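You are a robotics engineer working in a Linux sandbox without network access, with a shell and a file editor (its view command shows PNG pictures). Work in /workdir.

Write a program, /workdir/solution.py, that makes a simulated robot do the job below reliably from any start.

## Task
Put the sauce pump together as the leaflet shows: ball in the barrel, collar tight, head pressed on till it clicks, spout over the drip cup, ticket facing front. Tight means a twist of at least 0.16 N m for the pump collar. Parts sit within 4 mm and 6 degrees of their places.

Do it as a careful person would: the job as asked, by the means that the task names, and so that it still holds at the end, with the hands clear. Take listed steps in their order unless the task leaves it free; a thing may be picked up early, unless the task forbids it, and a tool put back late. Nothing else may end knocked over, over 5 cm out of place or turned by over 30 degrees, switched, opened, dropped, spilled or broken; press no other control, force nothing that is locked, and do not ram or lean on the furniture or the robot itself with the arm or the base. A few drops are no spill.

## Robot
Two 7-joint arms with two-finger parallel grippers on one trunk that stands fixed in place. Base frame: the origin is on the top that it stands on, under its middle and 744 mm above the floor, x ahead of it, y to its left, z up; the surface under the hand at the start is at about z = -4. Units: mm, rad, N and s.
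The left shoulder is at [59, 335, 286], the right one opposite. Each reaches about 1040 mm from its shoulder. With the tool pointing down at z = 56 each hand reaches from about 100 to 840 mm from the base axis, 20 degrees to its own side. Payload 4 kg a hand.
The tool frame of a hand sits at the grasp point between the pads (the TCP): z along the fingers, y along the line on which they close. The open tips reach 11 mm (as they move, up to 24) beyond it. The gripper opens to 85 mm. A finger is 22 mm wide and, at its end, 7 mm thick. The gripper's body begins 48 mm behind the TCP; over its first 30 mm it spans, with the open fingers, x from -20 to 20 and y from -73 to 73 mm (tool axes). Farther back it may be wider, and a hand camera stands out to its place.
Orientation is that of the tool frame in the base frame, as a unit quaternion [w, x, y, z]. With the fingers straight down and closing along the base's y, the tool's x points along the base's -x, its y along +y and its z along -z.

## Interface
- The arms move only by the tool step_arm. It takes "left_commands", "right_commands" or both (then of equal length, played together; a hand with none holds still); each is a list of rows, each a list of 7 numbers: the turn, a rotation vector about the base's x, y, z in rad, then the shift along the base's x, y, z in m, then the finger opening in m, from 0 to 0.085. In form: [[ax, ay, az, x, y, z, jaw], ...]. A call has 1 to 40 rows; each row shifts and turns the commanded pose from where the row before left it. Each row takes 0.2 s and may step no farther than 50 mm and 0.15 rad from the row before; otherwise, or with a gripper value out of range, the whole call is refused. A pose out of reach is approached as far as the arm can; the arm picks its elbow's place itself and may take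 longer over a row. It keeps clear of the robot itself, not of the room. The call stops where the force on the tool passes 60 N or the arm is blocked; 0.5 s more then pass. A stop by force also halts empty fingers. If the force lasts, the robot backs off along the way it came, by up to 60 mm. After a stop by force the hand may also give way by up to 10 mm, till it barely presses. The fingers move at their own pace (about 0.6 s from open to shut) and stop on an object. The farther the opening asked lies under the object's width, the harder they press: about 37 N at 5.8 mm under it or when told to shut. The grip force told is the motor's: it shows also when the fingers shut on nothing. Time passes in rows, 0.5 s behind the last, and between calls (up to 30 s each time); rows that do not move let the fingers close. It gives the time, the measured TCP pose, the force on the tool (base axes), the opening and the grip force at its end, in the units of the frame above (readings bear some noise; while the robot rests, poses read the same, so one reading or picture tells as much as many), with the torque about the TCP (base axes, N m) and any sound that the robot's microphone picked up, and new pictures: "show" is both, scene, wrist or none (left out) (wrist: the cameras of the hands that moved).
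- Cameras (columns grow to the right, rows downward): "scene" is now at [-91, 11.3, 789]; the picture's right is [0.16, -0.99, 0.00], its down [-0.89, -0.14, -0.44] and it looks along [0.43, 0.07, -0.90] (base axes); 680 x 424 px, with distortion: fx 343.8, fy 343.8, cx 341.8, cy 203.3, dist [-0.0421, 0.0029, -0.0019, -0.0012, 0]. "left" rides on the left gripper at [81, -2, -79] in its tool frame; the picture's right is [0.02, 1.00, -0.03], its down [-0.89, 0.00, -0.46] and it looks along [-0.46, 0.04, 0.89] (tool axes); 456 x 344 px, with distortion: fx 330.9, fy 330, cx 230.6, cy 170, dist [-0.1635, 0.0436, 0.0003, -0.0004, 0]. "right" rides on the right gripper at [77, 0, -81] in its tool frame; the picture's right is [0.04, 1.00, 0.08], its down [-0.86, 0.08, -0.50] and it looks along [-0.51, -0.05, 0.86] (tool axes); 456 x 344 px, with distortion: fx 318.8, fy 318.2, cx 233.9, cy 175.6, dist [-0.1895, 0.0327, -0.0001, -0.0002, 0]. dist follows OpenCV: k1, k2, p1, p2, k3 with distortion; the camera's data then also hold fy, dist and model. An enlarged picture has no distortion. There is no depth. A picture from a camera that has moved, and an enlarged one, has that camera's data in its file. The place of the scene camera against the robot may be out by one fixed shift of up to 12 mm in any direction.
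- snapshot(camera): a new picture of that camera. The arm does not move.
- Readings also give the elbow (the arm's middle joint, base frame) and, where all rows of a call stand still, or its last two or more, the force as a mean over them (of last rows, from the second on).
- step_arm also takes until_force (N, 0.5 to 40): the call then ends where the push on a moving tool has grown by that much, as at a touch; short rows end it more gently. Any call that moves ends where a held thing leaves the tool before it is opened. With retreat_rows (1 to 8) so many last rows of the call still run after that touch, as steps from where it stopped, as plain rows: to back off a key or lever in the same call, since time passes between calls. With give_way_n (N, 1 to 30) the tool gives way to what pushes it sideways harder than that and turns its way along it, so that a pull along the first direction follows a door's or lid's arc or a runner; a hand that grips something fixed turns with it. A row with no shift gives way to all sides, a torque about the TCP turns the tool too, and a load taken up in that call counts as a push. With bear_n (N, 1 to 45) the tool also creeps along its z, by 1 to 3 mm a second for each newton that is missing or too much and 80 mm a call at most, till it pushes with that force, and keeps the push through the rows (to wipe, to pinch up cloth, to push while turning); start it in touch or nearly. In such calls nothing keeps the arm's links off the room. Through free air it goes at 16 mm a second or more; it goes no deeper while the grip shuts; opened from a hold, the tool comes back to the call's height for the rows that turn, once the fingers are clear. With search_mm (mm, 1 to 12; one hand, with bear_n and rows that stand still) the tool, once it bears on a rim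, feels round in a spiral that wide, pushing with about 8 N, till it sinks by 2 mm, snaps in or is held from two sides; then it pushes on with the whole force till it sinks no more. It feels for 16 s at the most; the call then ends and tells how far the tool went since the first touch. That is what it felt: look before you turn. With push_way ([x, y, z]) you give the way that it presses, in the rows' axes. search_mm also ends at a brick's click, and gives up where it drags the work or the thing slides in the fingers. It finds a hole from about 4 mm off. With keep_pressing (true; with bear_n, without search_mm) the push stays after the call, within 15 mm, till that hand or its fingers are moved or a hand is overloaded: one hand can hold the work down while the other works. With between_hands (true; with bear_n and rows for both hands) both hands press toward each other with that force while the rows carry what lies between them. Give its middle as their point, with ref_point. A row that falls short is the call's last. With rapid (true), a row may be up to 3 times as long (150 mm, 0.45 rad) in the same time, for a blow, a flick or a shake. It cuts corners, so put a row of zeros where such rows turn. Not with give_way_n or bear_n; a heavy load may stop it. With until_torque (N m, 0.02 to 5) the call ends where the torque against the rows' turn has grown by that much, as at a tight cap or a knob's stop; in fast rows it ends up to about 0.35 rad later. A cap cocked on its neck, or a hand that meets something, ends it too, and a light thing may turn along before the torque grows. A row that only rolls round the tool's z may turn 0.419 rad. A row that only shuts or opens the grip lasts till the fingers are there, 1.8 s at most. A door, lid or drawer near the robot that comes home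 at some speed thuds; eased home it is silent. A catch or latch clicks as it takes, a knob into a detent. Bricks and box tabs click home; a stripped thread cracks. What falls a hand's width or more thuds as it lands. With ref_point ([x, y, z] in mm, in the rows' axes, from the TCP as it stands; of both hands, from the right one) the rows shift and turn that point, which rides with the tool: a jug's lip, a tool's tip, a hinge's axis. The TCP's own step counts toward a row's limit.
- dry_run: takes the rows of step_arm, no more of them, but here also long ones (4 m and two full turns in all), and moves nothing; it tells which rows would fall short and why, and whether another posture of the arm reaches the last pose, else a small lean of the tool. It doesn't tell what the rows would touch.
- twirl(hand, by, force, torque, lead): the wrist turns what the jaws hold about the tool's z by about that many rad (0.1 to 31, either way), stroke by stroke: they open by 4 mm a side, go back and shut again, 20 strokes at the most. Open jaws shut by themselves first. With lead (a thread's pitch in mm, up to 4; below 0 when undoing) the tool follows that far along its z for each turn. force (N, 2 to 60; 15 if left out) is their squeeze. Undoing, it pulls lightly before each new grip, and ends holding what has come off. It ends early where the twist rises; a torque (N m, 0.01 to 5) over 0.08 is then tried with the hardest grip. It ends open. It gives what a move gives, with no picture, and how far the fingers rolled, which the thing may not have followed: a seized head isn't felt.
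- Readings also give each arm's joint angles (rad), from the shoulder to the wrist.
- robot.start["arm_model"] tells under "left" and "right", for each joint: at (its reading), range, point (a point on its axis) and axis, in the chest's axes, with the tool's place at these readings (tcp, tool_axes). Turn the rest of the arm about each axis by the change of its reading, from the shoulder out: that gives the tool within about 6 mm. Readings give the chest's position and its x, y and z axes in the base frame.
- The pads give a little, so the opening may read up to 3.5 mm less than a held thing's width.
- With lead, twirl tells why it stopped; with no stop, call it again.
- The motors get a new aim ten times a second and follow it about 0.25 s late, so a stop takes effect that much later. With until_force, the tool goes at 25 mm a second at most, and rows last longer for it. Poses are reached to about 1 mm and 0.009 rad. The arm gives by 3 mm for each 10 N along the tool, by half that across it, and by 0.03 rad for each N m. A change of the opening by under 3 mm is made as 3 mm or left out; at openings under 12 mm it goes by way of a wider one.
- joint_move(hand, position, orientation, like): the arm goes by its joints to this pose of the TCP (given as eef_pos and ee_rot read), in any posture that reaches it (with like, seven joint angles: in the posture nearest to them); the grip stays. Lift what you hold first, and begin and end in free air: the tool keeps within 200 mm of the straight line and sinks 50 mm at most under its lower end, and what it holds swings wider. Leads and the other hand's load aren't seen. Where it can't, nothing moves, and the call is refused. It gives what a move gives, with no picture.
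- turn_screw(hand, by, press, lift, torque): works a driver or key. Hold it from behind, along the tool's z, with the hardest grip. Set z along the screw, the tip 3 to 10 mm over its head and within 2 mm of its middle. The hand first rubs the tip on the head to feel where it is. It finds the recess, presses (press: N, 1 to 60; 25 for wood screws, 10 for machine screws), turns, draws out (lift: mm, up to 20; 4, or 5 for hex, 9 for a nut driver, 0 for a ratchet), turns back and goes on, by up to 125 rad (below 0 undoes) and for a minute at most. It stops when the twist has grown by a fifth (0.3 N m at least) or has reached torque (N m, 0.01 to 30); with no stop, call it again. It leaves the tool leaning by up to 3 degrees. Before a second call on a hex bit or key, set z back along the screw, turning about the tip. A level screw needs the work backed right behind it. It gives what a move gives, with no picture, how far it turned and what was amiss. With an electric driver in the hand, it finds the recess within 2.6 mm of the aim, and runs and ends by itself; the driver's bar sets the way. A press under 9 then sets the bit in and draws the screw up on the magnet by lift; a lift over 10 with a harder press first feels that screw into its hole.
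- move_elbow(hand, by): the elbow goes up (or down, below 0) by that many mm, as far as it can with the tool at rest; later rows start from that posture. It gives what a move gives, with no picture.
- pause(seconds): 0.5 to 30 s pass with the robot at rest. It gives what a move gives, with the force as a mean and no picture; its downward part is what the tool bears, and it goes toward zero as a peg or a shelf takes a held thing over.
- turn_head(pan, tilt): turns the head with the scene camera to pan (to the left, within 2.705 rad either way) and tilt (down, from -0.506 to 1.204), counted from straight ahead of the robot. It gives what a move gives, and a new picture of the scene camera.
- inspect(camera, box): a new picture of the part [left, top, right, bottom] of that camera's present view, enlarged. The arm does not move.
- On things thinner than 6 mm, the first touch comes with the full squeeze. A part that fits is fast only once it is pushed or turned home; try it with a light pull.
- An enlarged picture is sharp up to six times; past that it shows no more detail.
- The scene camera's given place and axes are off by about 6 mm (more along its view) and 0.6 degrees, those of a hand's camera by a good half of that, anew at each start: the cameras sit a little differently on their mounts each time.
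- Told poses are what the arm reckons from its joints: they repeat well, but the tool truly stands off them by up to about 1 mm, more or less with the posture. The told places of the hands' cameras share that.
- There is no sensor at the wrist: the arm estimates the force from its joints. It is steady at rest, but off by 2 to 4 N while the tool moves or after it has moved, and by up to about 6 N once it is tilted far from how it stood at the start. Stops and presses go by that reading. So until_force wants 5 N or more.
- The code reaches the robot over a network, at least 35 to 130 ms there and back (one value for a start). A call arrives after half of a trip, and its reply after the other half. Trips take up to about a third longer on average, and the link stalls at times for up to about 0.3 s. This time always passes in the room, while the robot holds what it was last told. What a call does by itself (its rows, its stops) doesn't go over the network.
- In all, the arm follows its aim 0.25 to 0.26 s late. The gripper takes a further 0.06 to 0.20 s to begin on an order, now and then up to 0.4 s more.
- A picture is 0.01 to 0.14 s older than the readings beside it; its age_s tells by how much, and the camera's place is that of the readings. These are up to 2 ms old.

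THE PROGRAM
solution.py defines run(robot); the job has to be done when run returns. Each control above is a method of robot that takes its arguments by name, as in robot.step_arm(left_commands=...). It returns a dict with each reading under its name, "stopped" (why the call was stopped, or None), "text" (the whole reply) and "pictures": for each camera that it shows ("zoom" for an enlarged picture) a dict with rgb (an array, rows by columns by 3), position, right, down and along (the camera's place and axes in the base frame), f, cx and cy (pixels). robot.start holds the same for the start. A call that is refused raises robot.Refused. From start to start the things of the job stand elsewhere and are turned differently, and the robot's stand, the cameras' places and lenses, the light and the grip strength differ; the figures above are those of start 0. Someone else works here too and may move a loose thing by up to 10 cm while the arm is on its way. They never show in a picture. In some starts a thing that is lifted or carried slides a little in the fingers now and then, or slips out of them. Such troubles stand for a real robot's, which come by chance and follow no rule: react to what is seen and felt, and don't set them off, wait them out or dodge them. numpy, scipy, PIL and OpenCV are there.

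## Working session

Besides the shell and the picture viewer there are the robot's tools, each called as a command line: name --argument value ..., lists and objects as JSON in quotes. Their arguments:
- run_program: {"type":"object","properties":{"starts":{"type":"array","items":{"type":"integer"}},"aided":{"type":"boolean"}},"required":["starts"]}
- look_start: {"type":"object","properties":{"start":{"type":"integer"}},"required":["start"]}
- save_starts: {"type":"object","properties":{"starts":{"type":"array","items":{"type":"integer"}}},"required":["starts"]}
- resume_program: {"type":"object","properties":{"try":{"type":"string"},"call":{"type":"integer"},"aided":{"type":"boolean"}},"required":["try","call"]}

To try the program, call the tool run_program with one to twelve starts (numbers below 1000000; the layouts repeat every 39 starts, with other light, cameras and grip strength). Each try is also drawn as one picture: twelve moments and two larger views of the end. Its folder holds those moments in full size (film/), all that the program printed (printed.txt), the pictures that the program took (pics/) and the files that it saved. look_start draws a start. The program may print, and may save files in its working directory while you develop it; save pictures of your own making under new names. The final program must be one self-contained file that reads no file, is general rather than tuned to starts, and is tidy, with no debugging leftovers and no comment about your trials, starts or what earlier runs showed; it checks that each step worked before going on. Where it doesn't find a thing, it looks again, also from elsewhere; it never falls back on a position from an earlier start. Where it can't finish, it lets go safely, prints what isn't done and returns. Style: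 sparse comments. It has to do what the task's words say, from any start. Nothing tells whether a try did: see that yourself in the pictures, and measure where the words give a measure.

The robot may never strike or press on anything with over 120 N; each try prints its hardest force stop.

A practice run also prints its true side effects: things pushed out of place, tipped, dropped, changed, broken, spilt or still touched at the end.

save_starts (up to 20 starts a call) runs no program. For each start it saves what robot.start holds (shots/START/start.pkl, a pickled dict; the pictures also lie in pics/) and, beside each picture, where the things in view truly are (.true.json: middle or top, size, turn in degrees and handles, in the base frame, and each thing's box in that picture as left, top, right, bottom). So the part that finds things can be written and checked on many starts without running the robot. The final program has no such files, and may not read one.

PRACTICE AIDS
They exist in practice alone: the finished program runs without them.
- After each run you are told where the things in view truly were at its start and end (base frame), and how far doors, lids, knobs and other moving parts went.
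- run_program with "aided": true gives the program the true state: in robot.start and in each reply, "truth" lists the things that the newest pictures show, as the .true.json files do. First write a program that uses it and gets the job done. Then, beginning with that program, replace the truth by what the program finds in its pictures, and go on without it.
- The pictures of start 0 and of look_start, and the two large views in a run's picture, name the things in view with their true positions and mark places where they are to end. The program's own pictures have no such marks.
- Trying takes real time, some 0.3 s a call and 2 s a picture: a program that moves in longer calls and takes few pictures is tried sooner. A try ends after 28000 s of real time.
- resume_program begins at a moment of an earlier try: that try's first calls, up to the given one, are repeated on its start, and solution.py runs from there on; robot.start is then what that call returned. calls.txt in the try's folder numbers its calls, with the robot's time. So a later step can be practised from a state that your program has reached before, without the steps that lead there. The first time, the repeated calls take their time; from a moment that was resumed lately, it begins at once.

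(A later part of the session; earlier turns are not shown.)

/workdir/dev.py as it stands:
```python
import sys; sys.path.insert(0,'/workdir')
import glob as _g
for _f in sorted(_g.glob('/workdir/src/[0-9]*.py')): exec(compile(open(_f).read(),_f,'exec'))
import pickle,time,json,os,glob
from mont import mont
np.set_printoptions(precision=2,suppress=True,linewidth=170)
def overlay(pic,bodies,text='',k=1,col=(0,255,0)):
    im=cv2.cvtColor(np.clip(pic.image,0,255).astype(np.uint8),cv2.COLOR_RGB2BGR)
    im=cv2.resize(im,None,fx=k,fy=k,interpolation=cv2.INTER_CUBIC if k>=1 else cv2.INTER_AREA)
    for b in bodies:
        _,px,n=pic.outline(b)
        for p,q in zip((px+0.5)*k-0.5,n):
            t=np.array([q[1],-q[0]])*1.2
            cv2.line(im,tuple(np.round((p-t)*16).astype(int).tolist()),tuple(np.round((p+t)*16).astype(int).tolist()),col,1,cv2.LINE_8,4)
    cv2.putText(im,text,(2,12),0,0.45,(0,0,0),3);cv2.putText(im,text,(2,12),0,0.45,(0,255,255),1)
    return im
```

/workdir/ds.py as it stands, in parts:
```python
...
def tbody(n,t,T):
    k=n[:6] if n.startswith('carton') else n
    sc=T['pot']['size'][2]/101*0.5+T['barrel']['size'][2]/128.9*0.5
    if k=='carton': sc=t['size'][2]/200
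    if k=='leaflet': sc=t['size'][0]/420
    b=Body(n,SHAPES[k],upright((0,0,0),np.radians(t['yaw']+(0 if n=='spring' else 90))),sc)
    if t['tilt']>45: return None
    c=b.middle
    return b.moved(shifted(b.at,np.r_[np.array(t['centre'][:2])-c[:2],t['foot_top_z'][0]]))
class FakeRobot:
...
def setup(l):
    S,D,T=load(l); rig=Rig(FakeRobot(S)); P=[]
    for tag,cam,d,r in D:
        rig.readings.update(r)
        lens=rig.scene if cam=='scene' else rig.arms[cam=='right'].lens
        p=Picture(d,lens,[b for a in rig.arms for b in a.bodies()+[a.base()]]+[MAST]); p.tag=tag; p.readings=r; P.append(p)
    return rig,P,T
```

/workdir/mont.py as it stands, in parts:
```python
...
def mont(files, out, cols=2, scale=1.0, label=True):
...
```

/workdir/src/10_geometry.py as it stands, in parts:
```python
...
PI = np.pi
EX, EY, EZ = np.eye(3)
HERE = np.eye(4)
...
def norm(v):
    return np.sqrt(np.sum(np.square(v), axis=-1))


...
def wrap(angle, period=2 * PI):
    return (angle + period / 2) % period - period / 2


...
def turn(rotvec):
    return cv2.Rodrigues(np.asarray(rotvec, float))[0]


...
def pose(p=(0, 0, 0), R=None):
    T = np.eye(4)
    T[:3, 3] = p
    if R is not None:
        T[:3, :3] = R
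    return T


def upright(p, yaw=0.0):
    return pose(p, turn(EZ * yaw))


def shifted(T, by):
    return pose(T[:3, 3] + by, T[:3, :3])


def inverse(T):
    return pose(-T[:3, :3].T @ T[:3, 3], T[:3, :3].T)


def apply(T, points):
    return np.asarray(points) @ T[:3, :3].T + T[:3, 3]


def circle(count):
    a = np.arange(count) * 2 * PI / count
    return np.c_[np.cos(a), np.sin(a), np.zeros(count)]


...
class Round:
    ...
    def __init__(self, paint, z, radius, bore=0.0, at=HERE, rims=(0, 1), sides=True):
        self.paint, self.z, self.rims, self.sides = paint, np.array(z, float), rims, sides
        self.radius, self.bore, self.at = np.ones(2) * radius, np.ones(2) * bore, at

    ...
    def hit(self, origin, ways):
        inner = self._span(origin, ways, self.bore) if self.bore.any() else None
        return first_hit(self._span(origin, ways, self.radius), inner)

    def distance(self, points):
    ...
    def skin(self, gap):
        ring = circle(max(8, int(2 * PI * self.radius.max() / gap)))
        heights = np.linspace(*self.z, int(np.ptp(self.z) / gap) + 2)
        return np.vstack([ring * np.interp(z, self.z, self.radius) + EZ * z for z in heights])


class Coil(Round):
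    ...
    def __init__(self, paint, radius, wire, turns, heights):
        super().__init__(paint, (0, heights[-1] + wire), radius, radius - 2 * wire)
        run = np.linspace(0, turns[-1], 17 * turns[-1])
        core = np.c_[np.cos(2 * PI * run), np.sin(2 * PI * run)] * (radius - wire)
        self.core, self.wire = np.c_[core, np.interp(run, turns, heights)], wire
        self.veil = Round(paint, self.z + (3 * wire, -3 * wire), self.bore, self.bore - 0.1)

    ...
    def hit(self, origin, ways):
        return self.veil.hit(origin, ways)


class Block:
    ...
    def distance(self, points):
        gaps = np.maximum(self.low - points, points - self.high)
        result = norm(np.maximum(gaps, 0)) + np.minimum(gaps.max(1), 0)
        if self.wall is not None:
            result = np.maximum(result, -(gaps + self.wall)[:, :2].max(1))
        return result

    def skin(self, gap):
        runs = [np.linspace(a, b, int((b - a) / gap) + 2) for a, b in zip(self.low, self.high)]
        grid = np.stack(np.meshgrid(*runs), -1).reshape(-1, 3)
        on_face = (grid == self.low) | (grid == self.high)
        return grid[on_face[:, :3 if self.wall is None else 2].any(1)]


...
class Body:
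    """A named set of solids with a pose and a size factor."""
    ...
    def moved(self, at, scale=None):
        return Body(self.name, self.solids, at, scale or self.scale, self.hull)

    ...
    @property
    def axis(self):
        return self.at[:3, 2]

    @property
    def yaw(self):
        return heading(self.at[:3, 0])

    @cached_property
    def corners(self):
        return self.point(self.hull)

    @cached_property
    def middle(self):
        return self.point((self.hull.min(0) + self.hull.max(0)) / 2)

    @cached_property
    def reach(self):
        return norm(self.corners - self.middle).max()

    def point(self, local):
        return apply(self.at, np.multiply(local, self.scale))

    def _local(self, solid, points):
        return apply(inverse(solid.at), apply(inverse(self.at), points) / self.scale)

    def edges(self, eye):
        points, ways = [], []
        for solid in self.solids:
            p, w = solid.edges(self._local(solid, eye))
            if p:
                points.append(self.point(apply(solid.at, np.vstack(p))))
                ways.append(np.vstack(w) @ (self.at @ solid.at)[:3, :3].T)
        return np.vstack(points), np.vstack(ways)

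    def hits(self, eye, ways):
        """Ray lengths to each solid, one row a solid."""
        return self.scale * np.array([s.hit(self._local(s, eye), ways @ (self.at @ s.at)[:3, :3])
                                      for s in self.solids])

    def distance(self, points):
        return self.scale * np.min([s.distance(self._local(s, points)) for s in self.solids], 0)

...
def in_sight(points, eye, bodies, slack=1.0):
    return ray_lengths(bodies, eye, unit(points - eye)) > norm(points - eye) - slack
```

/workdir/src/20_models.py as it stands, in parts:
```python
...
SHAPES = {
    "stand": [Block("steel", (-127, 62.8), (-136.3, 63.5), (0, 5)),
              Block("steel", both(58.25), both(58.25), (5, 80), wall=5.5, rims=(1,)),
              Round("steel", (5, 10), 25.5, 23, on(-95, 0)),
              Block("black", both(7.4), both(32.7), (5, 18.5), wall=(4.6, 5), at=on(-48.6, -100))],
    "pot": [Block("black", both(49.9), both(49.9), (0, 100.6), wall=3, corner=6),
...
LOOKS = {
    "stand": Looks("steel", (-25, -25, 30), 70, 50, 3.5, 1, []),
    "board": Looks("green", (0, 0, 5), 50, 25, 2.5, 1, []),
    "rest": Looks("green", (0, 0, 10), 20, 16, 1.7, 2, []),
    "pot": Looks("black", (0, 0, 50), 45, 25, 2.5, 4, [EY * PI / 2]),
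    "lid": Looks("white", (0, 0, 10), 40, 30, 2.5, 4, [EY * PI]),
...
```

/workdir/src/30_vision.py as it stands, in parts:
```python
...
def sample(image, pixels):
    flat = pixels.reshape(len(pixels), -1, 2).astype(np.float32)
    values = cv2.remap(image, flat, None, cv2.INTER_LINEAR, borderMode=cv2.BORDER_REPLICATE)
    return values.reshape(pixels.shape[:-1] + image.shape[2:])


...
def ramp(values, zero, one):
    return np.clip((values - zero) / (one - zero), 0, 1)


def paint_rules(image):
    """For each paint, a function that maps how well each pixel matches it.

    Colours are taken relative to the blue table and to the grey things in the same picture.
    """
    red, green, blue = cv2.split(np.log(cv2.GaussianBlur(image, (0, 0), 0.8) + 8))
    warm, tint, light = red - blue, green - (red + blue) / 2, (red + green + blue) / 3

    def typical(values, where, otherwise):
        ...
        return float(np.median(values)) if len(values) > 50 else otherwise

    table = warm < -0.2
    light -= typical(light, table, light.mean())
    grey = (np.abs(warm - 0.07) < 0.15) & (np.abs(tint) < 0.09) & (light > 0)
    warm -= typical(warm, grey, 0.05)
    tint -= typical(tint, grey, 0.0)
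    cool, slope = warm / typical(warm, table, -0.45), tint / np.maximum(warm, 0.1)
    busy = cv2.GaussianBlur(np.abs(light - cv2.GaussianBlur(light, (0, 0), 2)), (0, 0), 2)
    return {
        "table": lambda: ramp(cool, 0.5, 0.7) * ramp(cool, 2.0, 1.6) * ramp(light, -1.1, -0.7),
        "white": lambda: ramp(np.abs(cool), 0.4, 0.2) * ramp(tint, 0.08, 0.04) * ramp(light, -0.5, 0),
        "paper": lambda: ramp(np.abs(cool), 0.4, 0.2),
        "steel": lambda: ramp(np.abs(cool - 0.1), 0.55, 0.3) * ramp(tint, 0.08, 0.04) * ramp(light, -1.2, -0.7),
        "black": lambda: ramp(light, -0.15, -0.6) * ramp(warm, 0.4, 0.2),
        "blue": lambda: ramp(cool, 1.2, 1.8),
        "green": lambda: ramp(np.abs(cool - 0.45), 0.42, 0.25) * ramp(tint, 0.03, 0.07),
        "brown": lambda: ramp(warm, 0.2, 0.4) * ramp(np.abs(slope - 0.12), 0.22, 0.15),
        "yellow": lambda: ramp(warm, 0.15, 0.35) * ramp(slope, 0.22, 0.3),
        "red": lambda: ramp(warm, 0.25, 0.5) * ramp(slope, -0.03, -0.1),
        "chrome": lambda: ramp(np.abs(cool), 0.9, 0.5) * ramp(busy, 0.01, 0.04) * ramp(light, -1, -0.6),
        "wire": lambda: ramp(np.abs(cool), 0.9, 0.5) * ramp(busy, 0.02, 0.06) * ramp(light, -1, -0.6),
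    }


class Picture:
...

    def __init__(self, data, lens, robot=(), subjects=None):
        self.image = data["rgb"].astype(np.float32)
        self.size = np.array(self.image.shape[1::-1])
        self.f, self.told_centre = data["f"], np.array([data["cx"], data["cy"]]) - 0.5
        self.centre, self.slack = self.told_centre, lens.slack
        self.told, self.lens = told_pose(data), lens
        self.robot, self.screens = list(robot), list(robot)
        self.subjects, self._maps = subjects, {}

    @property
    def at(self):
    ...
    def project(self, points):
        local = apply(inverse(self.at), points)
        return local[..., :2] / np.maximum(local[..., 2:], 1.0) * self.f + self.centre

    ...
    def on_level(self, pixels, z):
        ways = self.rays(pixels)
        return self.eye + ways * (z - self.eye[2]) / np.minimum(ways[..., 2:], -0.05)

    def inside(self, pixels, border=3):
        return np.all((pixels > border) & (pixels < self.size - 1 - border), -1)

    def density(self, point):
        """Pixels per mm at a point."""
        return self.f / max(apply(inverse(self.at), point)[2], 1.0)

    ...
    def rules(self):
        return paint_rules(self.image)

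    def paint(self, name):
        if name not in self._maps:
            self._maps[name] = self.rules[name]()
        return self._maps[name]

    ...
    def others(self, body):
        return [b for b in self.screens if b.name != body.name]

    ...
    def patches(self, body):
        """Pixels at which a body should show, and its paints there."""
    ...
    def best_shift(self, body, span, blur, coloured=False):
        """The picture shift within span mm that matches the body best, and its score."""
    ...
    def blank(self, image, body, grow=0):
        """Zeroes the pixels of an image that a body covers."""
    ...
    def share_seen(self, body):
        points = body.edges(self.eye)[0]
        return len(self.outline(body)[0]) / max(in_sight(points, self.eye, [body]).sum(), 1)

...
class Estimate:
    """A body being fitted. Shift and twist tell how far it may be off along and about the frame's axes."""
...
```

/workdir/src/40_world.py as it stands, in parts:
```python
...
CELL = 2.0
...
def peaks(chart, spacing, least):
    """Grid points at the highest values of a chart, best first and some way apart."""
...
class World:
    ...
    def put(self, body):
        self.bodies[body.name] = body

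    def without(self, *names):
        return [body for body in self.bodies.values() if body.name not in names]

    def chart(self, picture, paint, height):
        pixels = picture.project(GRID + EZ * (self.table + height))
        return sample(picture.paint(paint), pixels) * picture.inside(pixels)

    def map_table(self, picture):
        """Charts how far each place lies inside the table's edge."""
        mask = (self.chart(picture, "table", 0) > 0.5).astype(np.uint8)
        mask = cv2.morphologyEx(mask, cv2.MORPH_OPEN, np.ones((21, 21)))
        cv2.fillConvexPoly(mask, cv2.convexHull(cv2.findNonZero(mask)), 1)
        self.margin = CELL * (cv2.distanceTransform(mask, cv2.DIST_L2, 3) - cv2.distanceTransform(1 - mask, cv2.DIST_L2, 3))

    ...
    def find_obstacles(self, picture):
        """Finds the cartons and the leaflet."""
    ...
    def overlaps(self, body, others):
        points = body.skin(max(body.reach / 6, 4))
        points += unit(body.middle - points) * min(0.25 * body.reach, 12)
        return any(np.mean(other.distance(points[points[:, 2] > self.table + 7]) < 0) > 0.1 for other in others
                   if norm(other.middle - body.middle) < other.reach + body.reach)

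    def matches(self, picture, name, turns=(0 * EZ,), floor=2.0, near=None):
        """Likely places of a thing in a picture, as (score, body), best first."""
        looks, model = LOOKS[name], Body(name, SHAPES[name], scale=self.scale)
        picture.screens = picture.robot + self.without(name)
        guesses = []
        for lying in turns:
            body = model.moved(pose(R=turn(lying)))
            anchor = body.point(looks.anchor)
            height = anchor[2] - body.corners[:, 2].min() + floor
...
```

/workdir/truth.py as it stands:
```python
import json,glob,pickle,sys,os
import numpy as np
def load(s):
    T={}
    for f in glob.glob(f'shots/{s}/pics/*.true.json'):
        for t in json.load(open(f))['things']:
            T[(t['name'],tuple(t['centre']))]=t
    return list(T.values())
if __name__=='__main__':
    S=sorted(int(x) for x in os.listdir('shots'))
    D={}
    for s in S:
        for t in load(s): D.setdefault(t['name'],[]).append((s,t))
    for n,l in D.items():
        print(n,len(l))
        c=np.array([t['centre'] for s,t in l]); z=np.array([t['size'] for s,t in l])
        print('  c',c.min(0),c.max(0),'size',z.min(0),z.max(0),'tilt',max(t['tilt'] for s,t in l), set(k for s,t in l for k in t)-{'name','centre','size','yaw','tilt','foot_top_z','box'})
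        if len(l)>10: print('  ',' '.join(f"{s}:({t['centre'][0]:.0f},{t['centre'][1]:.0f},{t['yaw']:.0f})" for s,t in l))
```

```bash
cd /workdir && python3 - <<'E'
import re
def sub(f,a,b,n=1):
    s=open(f).read(); assert a in s,(f,a); open(f,'w').write(s.replace(a,b,n))
g='src/10_geometry.py'
sub(g,'''        heights = np.linspace(*self.z, int(np.ptp(self.z) / gap) + 2)
        return np.vstack([ring * np.interp(z, self.z, self.radius) + EZ * z for z in heights])
''','''        heights = np.linspace(*self.z, int(np.ptp(self.z) / gap) + 2)
        top = [ring * radius + EZ * self.z[1] for radius in np.arange(self.radius[1] - gap, self.bore[1], -gap)]
        return np.vstack([ring * np.interp(z, self.z, self.radius) + EZ * z for z in heights] + top)
''')
sub(g,'''        return grid[on_face[:, :3 if self.wall is None else 2].any(1)]
''','''        if self.wall is None:
            return grid[on_face.any(1)]
        outer = grid[on_face[:, :2].any(1)]
        return np.vstack([outer, np.clip(outer, self.low + self.wall, self.high - self.wall)])
''')
sub(g,'''    def point(self, local):
        return apply(self.at, np.multiply(local, self.scale))

    def _local(self, solid, points):
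        return apply(inverse(solid.at), apply(inverse(self.at), points) / self.scale)

    def edges(self, eye):
        points, ways = [], []
        for solid in self.solids:
            p, w = solid.edges(self._local(solid, eye))
''','''    @cached_property
    def cloud(self):
        return self.skin(4 if self.reach < 150 else 6 if self.name == "stand" else 16)

    def point(self, local):
        return apply(self.at, np.multiply(local, self.scale))

    def local(self, points):
        return apply(inverse(self.at), points) / self.scale

    def _by_solid(self, points):
        local = self.local(points)
        return [(s, local if s.at is HERE else apply(inverse(s.at), local)) for s in self.solids]

    def edges(self, eye):
        points, ways = [], []
        for solid, local in self._by_solid(eye):
            p, w = solid.edges(local)
''')
sub(g,'''        return self.scale * np.array([s.hit(self._local(s, eye), ways @ (self.at @ s.at)[:3, :3])
                                      for s in self.solids])
''','''        return self.scale * np.array([s.hit(local, ways @ (self.at @ s.at)[:3, :3]) for s, local in self._by_solid(eye)])
''')
sub(g,'''np.min([s.distance(self._local(s, points)) for s in self.solids], 0)''','''np.min([s.distance(local) for s, local in self._by_solid(points)], 0)''')
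sub(g,'''        return self.skin(4 if self.reach < 150 else 6 if self.name == "stand" else 16)
''','''        return self.skin(16 if self.solids[0].paint in ("robot", "brown", "paper") else 5)
''')
sub(g,'''def circle(count):''','''def thinned(points, count):
    return points[np.random.default_rng(0).permutation(len(points))[:count]]


def circle(count):''')
w='src/40_world.py'
s=open(w).read()
i=s.index('    def matches(')
s=s[:i]+'''    def spots(self, picture, name, height):
        """Points at a height over the table where the picture shows a thing's paint, best first."""
        looks = LOOKS[name]
        chart = self.chart(picture, looks.paint, height) * (self.margin > -10)
        chart = cv2.GaussianBlur(chart, (0, 0), 0.6 * looks.radius / CELL)
        if name == "stand":
            chart = ramp(chart, 0.6, 0.9) * cv2.blur(self.chart(picture, "table", 0), (181, 181))
        spots = np.array(list(itertools.islice(peaks(chart, looks.span, 0.2), 600))).reshape(-1, 3)
        spots = spots + EZ * (self.table + height)
        return spots[in_sight(spots, picture.eye, picture.screens, 25)]

    def matches(self, picture, name, lying, floor=2.0):
        """Likely poses of a thing that lies in a given way, as (score, body), best first."""
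        looks, body = LOOKS[name], Body(name, SHAPES[name], pose(R=turn(lying)), self.scale)
        picture.screens = picture.robot + self.without(name)
        anchor = body.point(looks.anchor)
        symmetry = looks.symmetry if abs(body.axis[2]) > 0.99 else 1
        arc = 2 * PI * norm((body.corners - anchor)[:, :2]).max() / (2.2 * looks.step)
        yaws = np.linspace(0, 2 * PI / symmetry, int(arc / symmetry), endpoint=False) if symmetry else np.zeros(1)
        if name == "stand":
            yaws = yaws[np.abs(wrap(yaws)) < 1.4]
        guesses = []
        for spot in self.spots(picture, name, anchor[2] - body.corners[:, 2].min() + floor)[:max(150 // len(yaws), 6)]:
            tries = [body.moved(upright(spot, yaw) @ shifted(body.at, -anchor)) for yaw in yaws]
            found = [(*picture.best_shift(b, looks.span, looks.step, True), b) for b in tries]
            shift, score, best = max(found, key=lambda entry: entry[1])
            way = picture.on_level(picture.project(spot) + shift, spot[2]) - spot
            guesses.append((score, best.moved(shifted(best.at, way))))
        results = []
        for _, body in sorted(guesses, key=lambda entry: -entry[0])[:8]:
            estimate = Estimate(body, (20, 20, 2), (0, 0, 0.2), 0.02 if name == "stand" else 0.005)
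            body, = fit([picture], [estimate], 2 * looks.step, 1.3 * looks.step, looks.step / 4)
            picture.centre = picture.told_centre
            if not self.overlaps(body, picture.others(body)):
                score = picture.score(body, looks.step / 2, True) * min(1, picture.share_seen(body) / 0.7) ** 0.5
                results.append((score, body))
        results.sort(key=lambda entry: -entry[0])
        return [(score, body) for rank, (score, body) in enumerate(results)
                if all(norm(body.middle - better.middle) > 8 for _, better in results[:rank])]


'''
open(w,'w').write(s)
E
cat > t6.py <<'E'
from ds import *
ORDER=['stand','pot','lid','board','barrel','collar','head','cup','ticket','rest','plunger','spring','ball']
for l in map(int,sys.argv[1:]):
    rig,P,T=setup(l); p=P[0]; W=World(); TB={n:tbody(n,t,T) for n,t in T.items()}; o=[]
    B=[b for n,b in TB.items() if n in('pot','lid','board','cup','collar','head','barrel') and b]
    fit([p],[Estimate(b,0.5,0.005) for b in B],span=22,width=4,lenses=[p.lens]); W.table=T['pot']['foot_top_z'][0]; W.map_table(p); t00=time.time()
    for n in ORDER:
        t0=time.time(); R=W.matches(p,n,0*EZ); dt=time.time()-t0
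        if not R: o.append(f'{n[:3]} -'); continue
        s,b=R[0]; s2=max([r[0] for r in R if norm(r[1].middle-b.middle)>25],default=0)
        e=norm((TB[n].middle-b.middle)[:2]) if TB.get(n) else 0
        if e>10 or s<0.5 or s2>s-0.15: o.append(f'{n[:3]} {s*100:.0f}/{s2*100:.0f}'+(f'!{e:.0f}' if e>10 else ''))
        if s>0.4 and e<25:
            W.put(b)
            if n=='stand': W.scale=b.scale; W.find_obstacles(p)
    print(l,' '.join(o),f'{time.time()-t00:.0f}s',flush=True)
    p.screens=p.robot+W.without(); cv2.imwrite(f'v/s{l}.png',overlay(p,W.without()))
E
export OMP_NUM_THREADS=1; (python3 t6.py 0 1 2 3 4 5 6 7 8 9 > a.txt 2>&1 & python3 t6.py 10 11 12 13 14 15 16 17 18 19 > b.txt 2>&1; wait); cat a.txt b.txt
```

```text
Traceback (most recent call last):
  File "/workdir/t6.py", line 4, in <module>
    rig,P,T=setup(l); p=P[0]; W=World(); TB={n:tbody(n,t,T) for n,t in T.items()}; o=[]
                                               ~~~~~^^^^^^^
  File "/workdir/ds.py", line 20, in tbody
    b=Body(n,SHAPES[k],upright((0,0,0),np.radians(t['yaw']+(0 if n=='spring' else 90))),sc)
             ~~~~~~^^^
KeyError: 'carton'
Traceback (most recent call last):
  File "/workdir/t6.py", line 4, in <module>
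    rig,P,T=setup(l); p=P[0]; W=World(); TB={n:tbody(n,t,T) for n,t in T.items()}; o=[]
                                               ~~~~~^^^^^^^
  File "/workdir/ds.py", line 20, in tbody
    b=Body(n,SHAPES[k],upright((0,0,0),np.radians(t['yaw']+(0 if n=='spring' else 90))),sc)
             ~~~~~~^^^
KeyError: 'carton'
```

```bash
cd /workdir && sed -i "s/    if k=='carton': sc=.*/    if k not in SHAPES: return None/; /if k=='leaflet'/d" ds.py && export OMP_NUM_THREADS=1; (python3 t6.py 0 1 2 3 4 5 6 7 8 9 > a.txt 2>&1 & python3 t6.py 10 11 12 13 14 15 16 17 18 19 > b.txt 2>&1; wait); cat a.txt b.txt
```

```text
0 tic 9/8!1030 res 40/39!576 spr 49/48!319 bal 60/57!338 21s
1 lid 21/19!244 res 30/28!562 spr 60/46 bal 63/52!244 22s
2 lid 34/33!485 cup 75/65 res 24/23 bal 43/43 21s
3 bar 45/41 res 31/27!614 spr 64/52 bal 49/0!64 21s
4 res 24/23!563 bal 59/0!24 21s
5 lid 37/37!487 res 37/23!578 bal 57/57!66 22s
6 res 32/26!638 spr 59/53!245 bal 56/52!307 21s
7 lid 35/35!608 res 23/17!613 spr 70/55 bal 60/54!210 21s
8 lid 31/30!475 res 23/18!543 plu 4/0!658 22s
9 lid 41/36!418 tic 62/47 res 16/14!647 spr 58/52 bal 56/54!15 20s
10 tic 34/3!957 res 36/20!559 plu 3/3!470 bal 66/37!17 20s
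11 hea 34/5 res 37/19!503 plu 44/0 spr 59/45 bal 51/46!53 22s
12 lid 36/31!558 bar 50/28 cup 71/57 res 20/17!595 spr 53/50!117 bal 54/49!358 21s
13 bar 63/53 res 19/16!548 plu 48/0 spr 50/47 bal 48/0!61 22s
14 res 25/21!506 plu 13/0 spr 62/51 20s
15 lid 33/25!135 res 31/16!525 bal 43/40!346 21s
16 lid 41/36!553 res 19/18!658 plu 47/0 spr 59/46 bal 49/46 22s
17 lid 22/20!243 cup 88/75 res 27/17!578 spr 55/51 bal 41/33!37 22s
18 cup 46/41!200 tic 31/9!890 res 36/32!560 20s
19 tic 35/0 res 40/18 spr 50/47!77 bal 49/38!37 19s
```

```bash
cd /workdir && cat > t8.py <<'E'
from ds import *
ims=[]
C={0:['ticket','spring','ball'],1:['ball'],3:['ball','barrel'],4:['ball'],5:['ball'],6:['ball','spring'],7:['ball'],9:['ball'],10:['plunger','ball','collar'],11:['ball','head','plunger'],12:['spring','ball'],13:['plunger','ball'],14:['plunger'],15:['ball'],17:['ball'],18:['cup'],19:['spring','ball','ticket']}
for l,ns in C.items():
    rig,P,T=setup(l); p=P[0]
    B=[b for b in (tbody(n,t,T) for n,t in T.items() if n in('pot','lid','board','cup','collar','head','barrel')) if b]
    fit([p],[Estimate(b,0.5,0.005) for b in B],span=22,width=4,lenses=[p.lens])
    for n in ns:
        c=p.project(np.array(T[n]['centre'],float))
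        im=cv2.getRectSubPix(p.image,(90,90),tuple(c.tolist()))[...,::-1]
        im=np.clip(cv2.resize(im,None,fx=2,fy=2,interpolation=cv2.INTER_CUBIC)*1.4,0,255).astype(np.uint8)
        cv2.putText(im,f'{l} {n}',(2,12),0,0.45,(0,255,255),1); cv2.circle(im,(89,89),1,(0,0,255)); ims.append(im)
mont(ims,'v/a.png',8)
E
python3 t8.py
```

```text
(no output)
```

View /workdir/v/a.png

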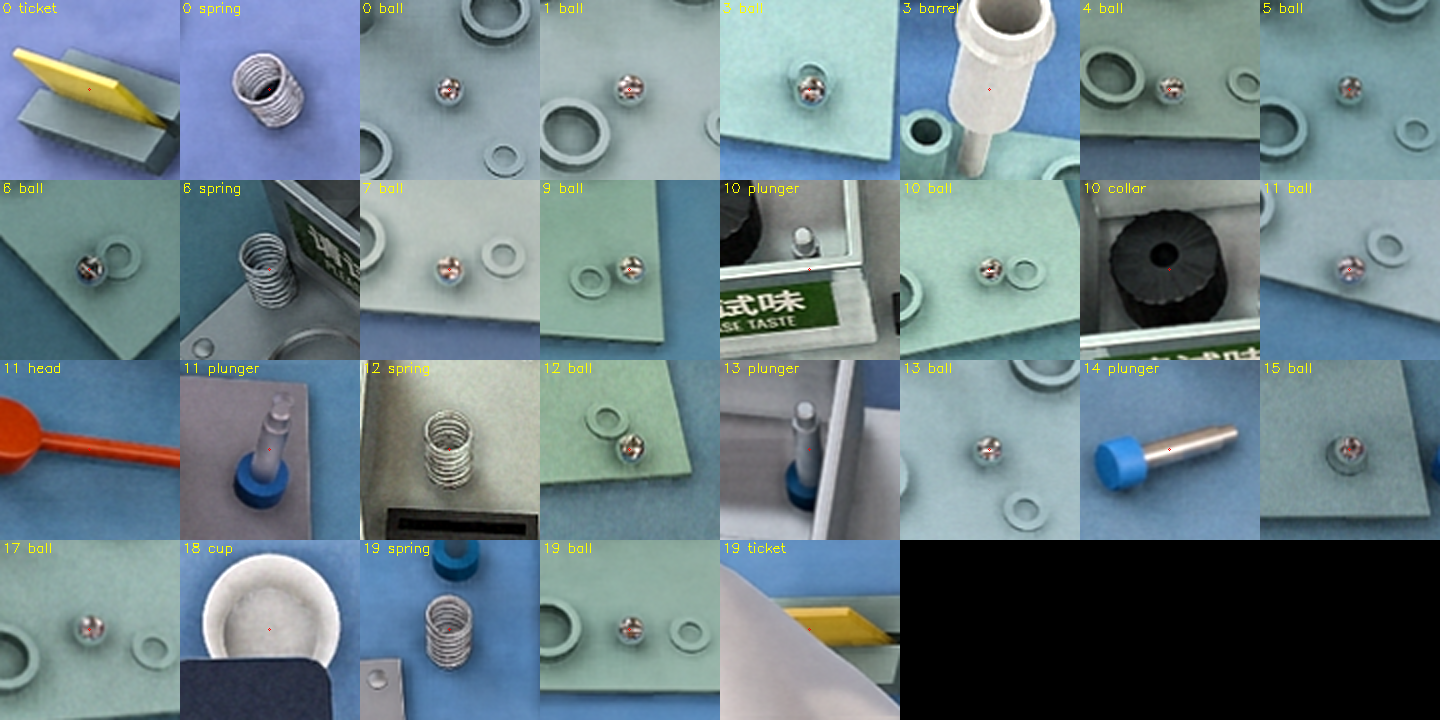

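```bash
cd /workdir && cat > t8.py <<'E'
from ds import *
from collections import defaultdict
R=defaultdict(list)
for l in range(20):
    rig,P,T=setup(l)
    TB={n:tbody(n,t,T) for n,t in T.items()}
    for p in P:
        if p.tag not in('survey','hand'): continue
        B=[b for n,b in TB.items() if n in('pot','lid','board','cup','collar','head','barrel') and b]
        p.lens.fix=HERE; fit([p],[Estimate(b,0.5,0.005) for b in B],span=22,width=4,lenses=[p.lens])
        light=np.log(cv2.GaussianBlur(p.image,(0,0),0.8)+8).mean(2)
        d=p.density(p.on_level(p.size/2,0)); s=max(1.5*d,1.5)
        busy=cv2.GaussianBlur(np.abs(light-cv2.GaussianBlur(light,(0,0),s)),(0,0),s)
        fine=cv2.GaussianBlur(np.abs(light-cv2.medianBlur(np.clip(light*45,0,255).astype(np.uint8),int(d*2)*2+3)/45-0.011),(0,0),s).astype(np.float32)
        gy,gx=np.gradient(light); xx,xy,yy=(cv2.GaussianBlur(g,(0,0),s) for g in(gx*gx,gx*gy,gy*gy))
        me=np.sqrt(np.maximum((xx+yy)/2-np.hypot((xx-yy)/2,xy),0))*d
        for n in('ball','spring'):
            b=TB.get(n)
            if not b or p.share_seen(b)<0.8: continue
            px=p.patches(b)[0]; R[n,p.tag].append([sample(m.astype(np.float32),px).mean() for m in(busy,fine,me)]+[d])
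            for q in((38.7,-33.8,5),(-38.7,33.8,5),(-38.7,-33.8,0),(38.7,33.8,37 if n=='ball' else 8)):
                f=b.moved(pose(TB['board'].point(q))); px=p.patches(f)[0]
                if len(px)>50 and norm(f.origin-b.origin)>30: R['f'+n,p.tag].append([sample(m.astype(np.float32),px).mean() for m in(busy,fine,me)]+[d])
np.set_printoptions(precision=3)
for k,v in sorted(R.items()): print(k,len(v),*np.percentile(v,[5,50,95],axis=0).T)
E
python3 t8.py
```

```text
('ball', 'hand') 48 [0.057 0.081 0.115] [0.071 0.1   0.131] [0.05  0.074 0.109] [1.048 1.183 1.324]
('ball', 'survey') 19 [0.077 0.09  0.124] [0.095 0.112 0.157] [0.072 0.084 0.112] [1.074 1.105 1.197]
('fball', 'hand') 132 [0.015 0.032 0.208] [0.012 0.025 0.144] [0.011 0.02  0.134] [1.048 1.181 1.323]
('fball', 'survey') 60 [0.023 0.036 0.213] [0.022 0.03  0.17 ] [0.017 0.024 0.156] [1.075 1.105 1.194]
('fspring', 'hand') 118 [0.022 0.063 0.104] [0.021 0.043 0.07 ] [0.011 0.024 0.042] [1.05  1.189 1.321]
('fspring', 'survey') 60 [0.024 0.061 0.077] [0.028 0.048 0.067] [0.014 0.025 0.032] [1.075 1.104 1.195]
('spring', 'hand') 55 [0.053 0.091 0.144] [0.049 0.082 0.14 ] [0.032 0.052 0.073] [1.05  1.188 1.321]
('spring', 'survey') 20 [0.065 0.086 0.107] [0.064 0.08  0.108] [0.042 0.049 0.066] [1.075 1.104 1.195]
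```

```bash
cd /workdir && cat > ed.py <<'E'
import glob
def sub(f,a,b,n=1):
    f=glob.glob(f'/workdir/src/{f}*')[0] if f[0].isdigit() else f
    s=open(f).read(); assert a in s,(f,a[:70]); open(f,'w').write(s.replace(a,b,n))
def cut(f,a,z,b):
    "replace from marker a up to (not including) marker z"
    f=glob.glob(f'/workdir/src/{f}*')[0] if f[0].isdigit() else f
    s=open(f).read(); i=s.index(a); j=s.index(z,i+1) if z else len(s); open(f,'w').write(s[:i]+b+s[j:])
E
python3 - <<'E'
from ed import *
sub('30','def paint_rules(image):','''def speckle(light, density):
    """How much the brightness changes each mm, in the direction where it changes least."""
    gy, gx = np.gradient(cv2.GaussianBlur(light, (0, 0), max(0.7 * density - 0.5, 0.1)) * np.float32(density))
    xx, xy, yy = (cv2.GaussianBlur(g, (0, 0), 1.5 * density) for g in (gx * gx, gx * gy, gy * gy))
    return np.sqrt(np.abs((xx + yy) / 2 - np.hypot((xx - yy) / 2, xy)))


def paint_rules(image, density):''')
sub('30','''    busy = cv2.GaussianBlur(np.abs(light - cv2.GaussianBlur(light, (0, 0), 2)), (0, 0), 2)
''','')
cut('30','        "chrome": lambda','    }','''        "chrome": lambda: ramp(cool, 1.1, 0.7) * ramp(speckle(light, density), 0.02, 0.07),
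        "wire": lambda: ramp(np.abs(cool), 1.0, 0.6) * ramp(speckle(light, density), 0.015, 0.045) * ramp(light, -1, -0.6),
''')
sub('30','def __init__(self, data, lens, robot=(), subjects=None):','def __init__(self, data, lens, robot=(), subjects=None, focus=None):')
sub('30','''        self.subjects, self._maps = subjects, {}
''','''        self.subjects, self._maps = subjects, {}
        self.focus = self.on_level(self.size / 2, 0) if focus is None else focus
''')
sub('30','paint_rules(self.image)','paint_rules(self.image, self.density(self.focus))')
sub('40','''    def chart(self, picture, paint, height):
        pixels = picture.project(GRID + EZ * (self.table + height))
        return sample(picture.paint(paint), pixels) * picture.inside(pixels)
''','''    def chart(self, picture, paint, height, weight=1):
        pixels = picture.project(GRID + EZ * (self.table + height))
        return sample(picture.paint(paint) * weight, pixels) * picture.inside(pixels)
''')
sub('40','''        looks = LOOKS[name]
        chart = self.chart(picture, looks.paint, height) * (self.margin > -10)
''','''        looks, unexplained = LOOKS[name], np.ones(picture.size[::-1], np.float32)
        for body in picture.screens:
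            if looks.radius > 10 or body.name not in ("stand", "board"):
                picture.blank(unexplained, body)
        chart = self.chart(picture, looks.paint, height, 0.5 + unexplained / 2) * (self.margin > 0)
''')
E
export OMP_NUM_THREADS=1; (python3 t6.py 0 1 2 3 4 5 6 7 8 9 > a.txt 2>&1 & python3 t6.py 10 11 12 13 14 15 16 17 18 19 > b.txt 2>&1; wait); cat a.txt b.txt
```

```text
0 tic 8/7!1020 res 41/40 spr 42/17 bal 36/18 19s
1 res 48/30 spr 42/0 bal 47/0 21s
2 bar 55/42 cup 75/65 res 42/24 plu 50/0 spr 49/18 bal 49/48 20s
3 bar 45/41 res 49/31 plu 46/0 bal 47/43!648 20s
4 res 44/22 bal 25/0 21s
5 res 47/37 bal 44/8 21s
6 res 28/13!624 spr 50/19 bal 49/14!91 20s
7 lid 35/31!608 res 23/17!613 bal 39/15 20s
8 plu - bal 49/0 21s
9 bal 53/41!569 19s
10 tic 3/0!504 res 36/20!559 plu 8/3!435 spr 44/11 bal 49/31 19s
11 hea 34/5 res 46/37 plu 41/0 spr 41/24 bal 41/30!582 20s
12 bar 50/23 cup 71/57 res 17/17!606 spr 45/30 19s
13 bar 63/55 res - plu 47/0 spr 38/19 bal 37/27!437 20s
14 plu 13/0 spr 48/16 bal 44/15 19s
15 res 50/28 spr 41/27 bal 55/0!738 21s
16 res 12/0!645 plu 41/0 spr 45/16 bal 46/11 20s
17 cup 88/75 res 17/0!628 spr 50/13 bal 28/0 21s
18 cup 46/45!200 tic 13/9!878 res 36/32!560 bal 50/29 19s
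19 tic 35/0 res 40/18 spr 43/27 bal 31/0 18s
```

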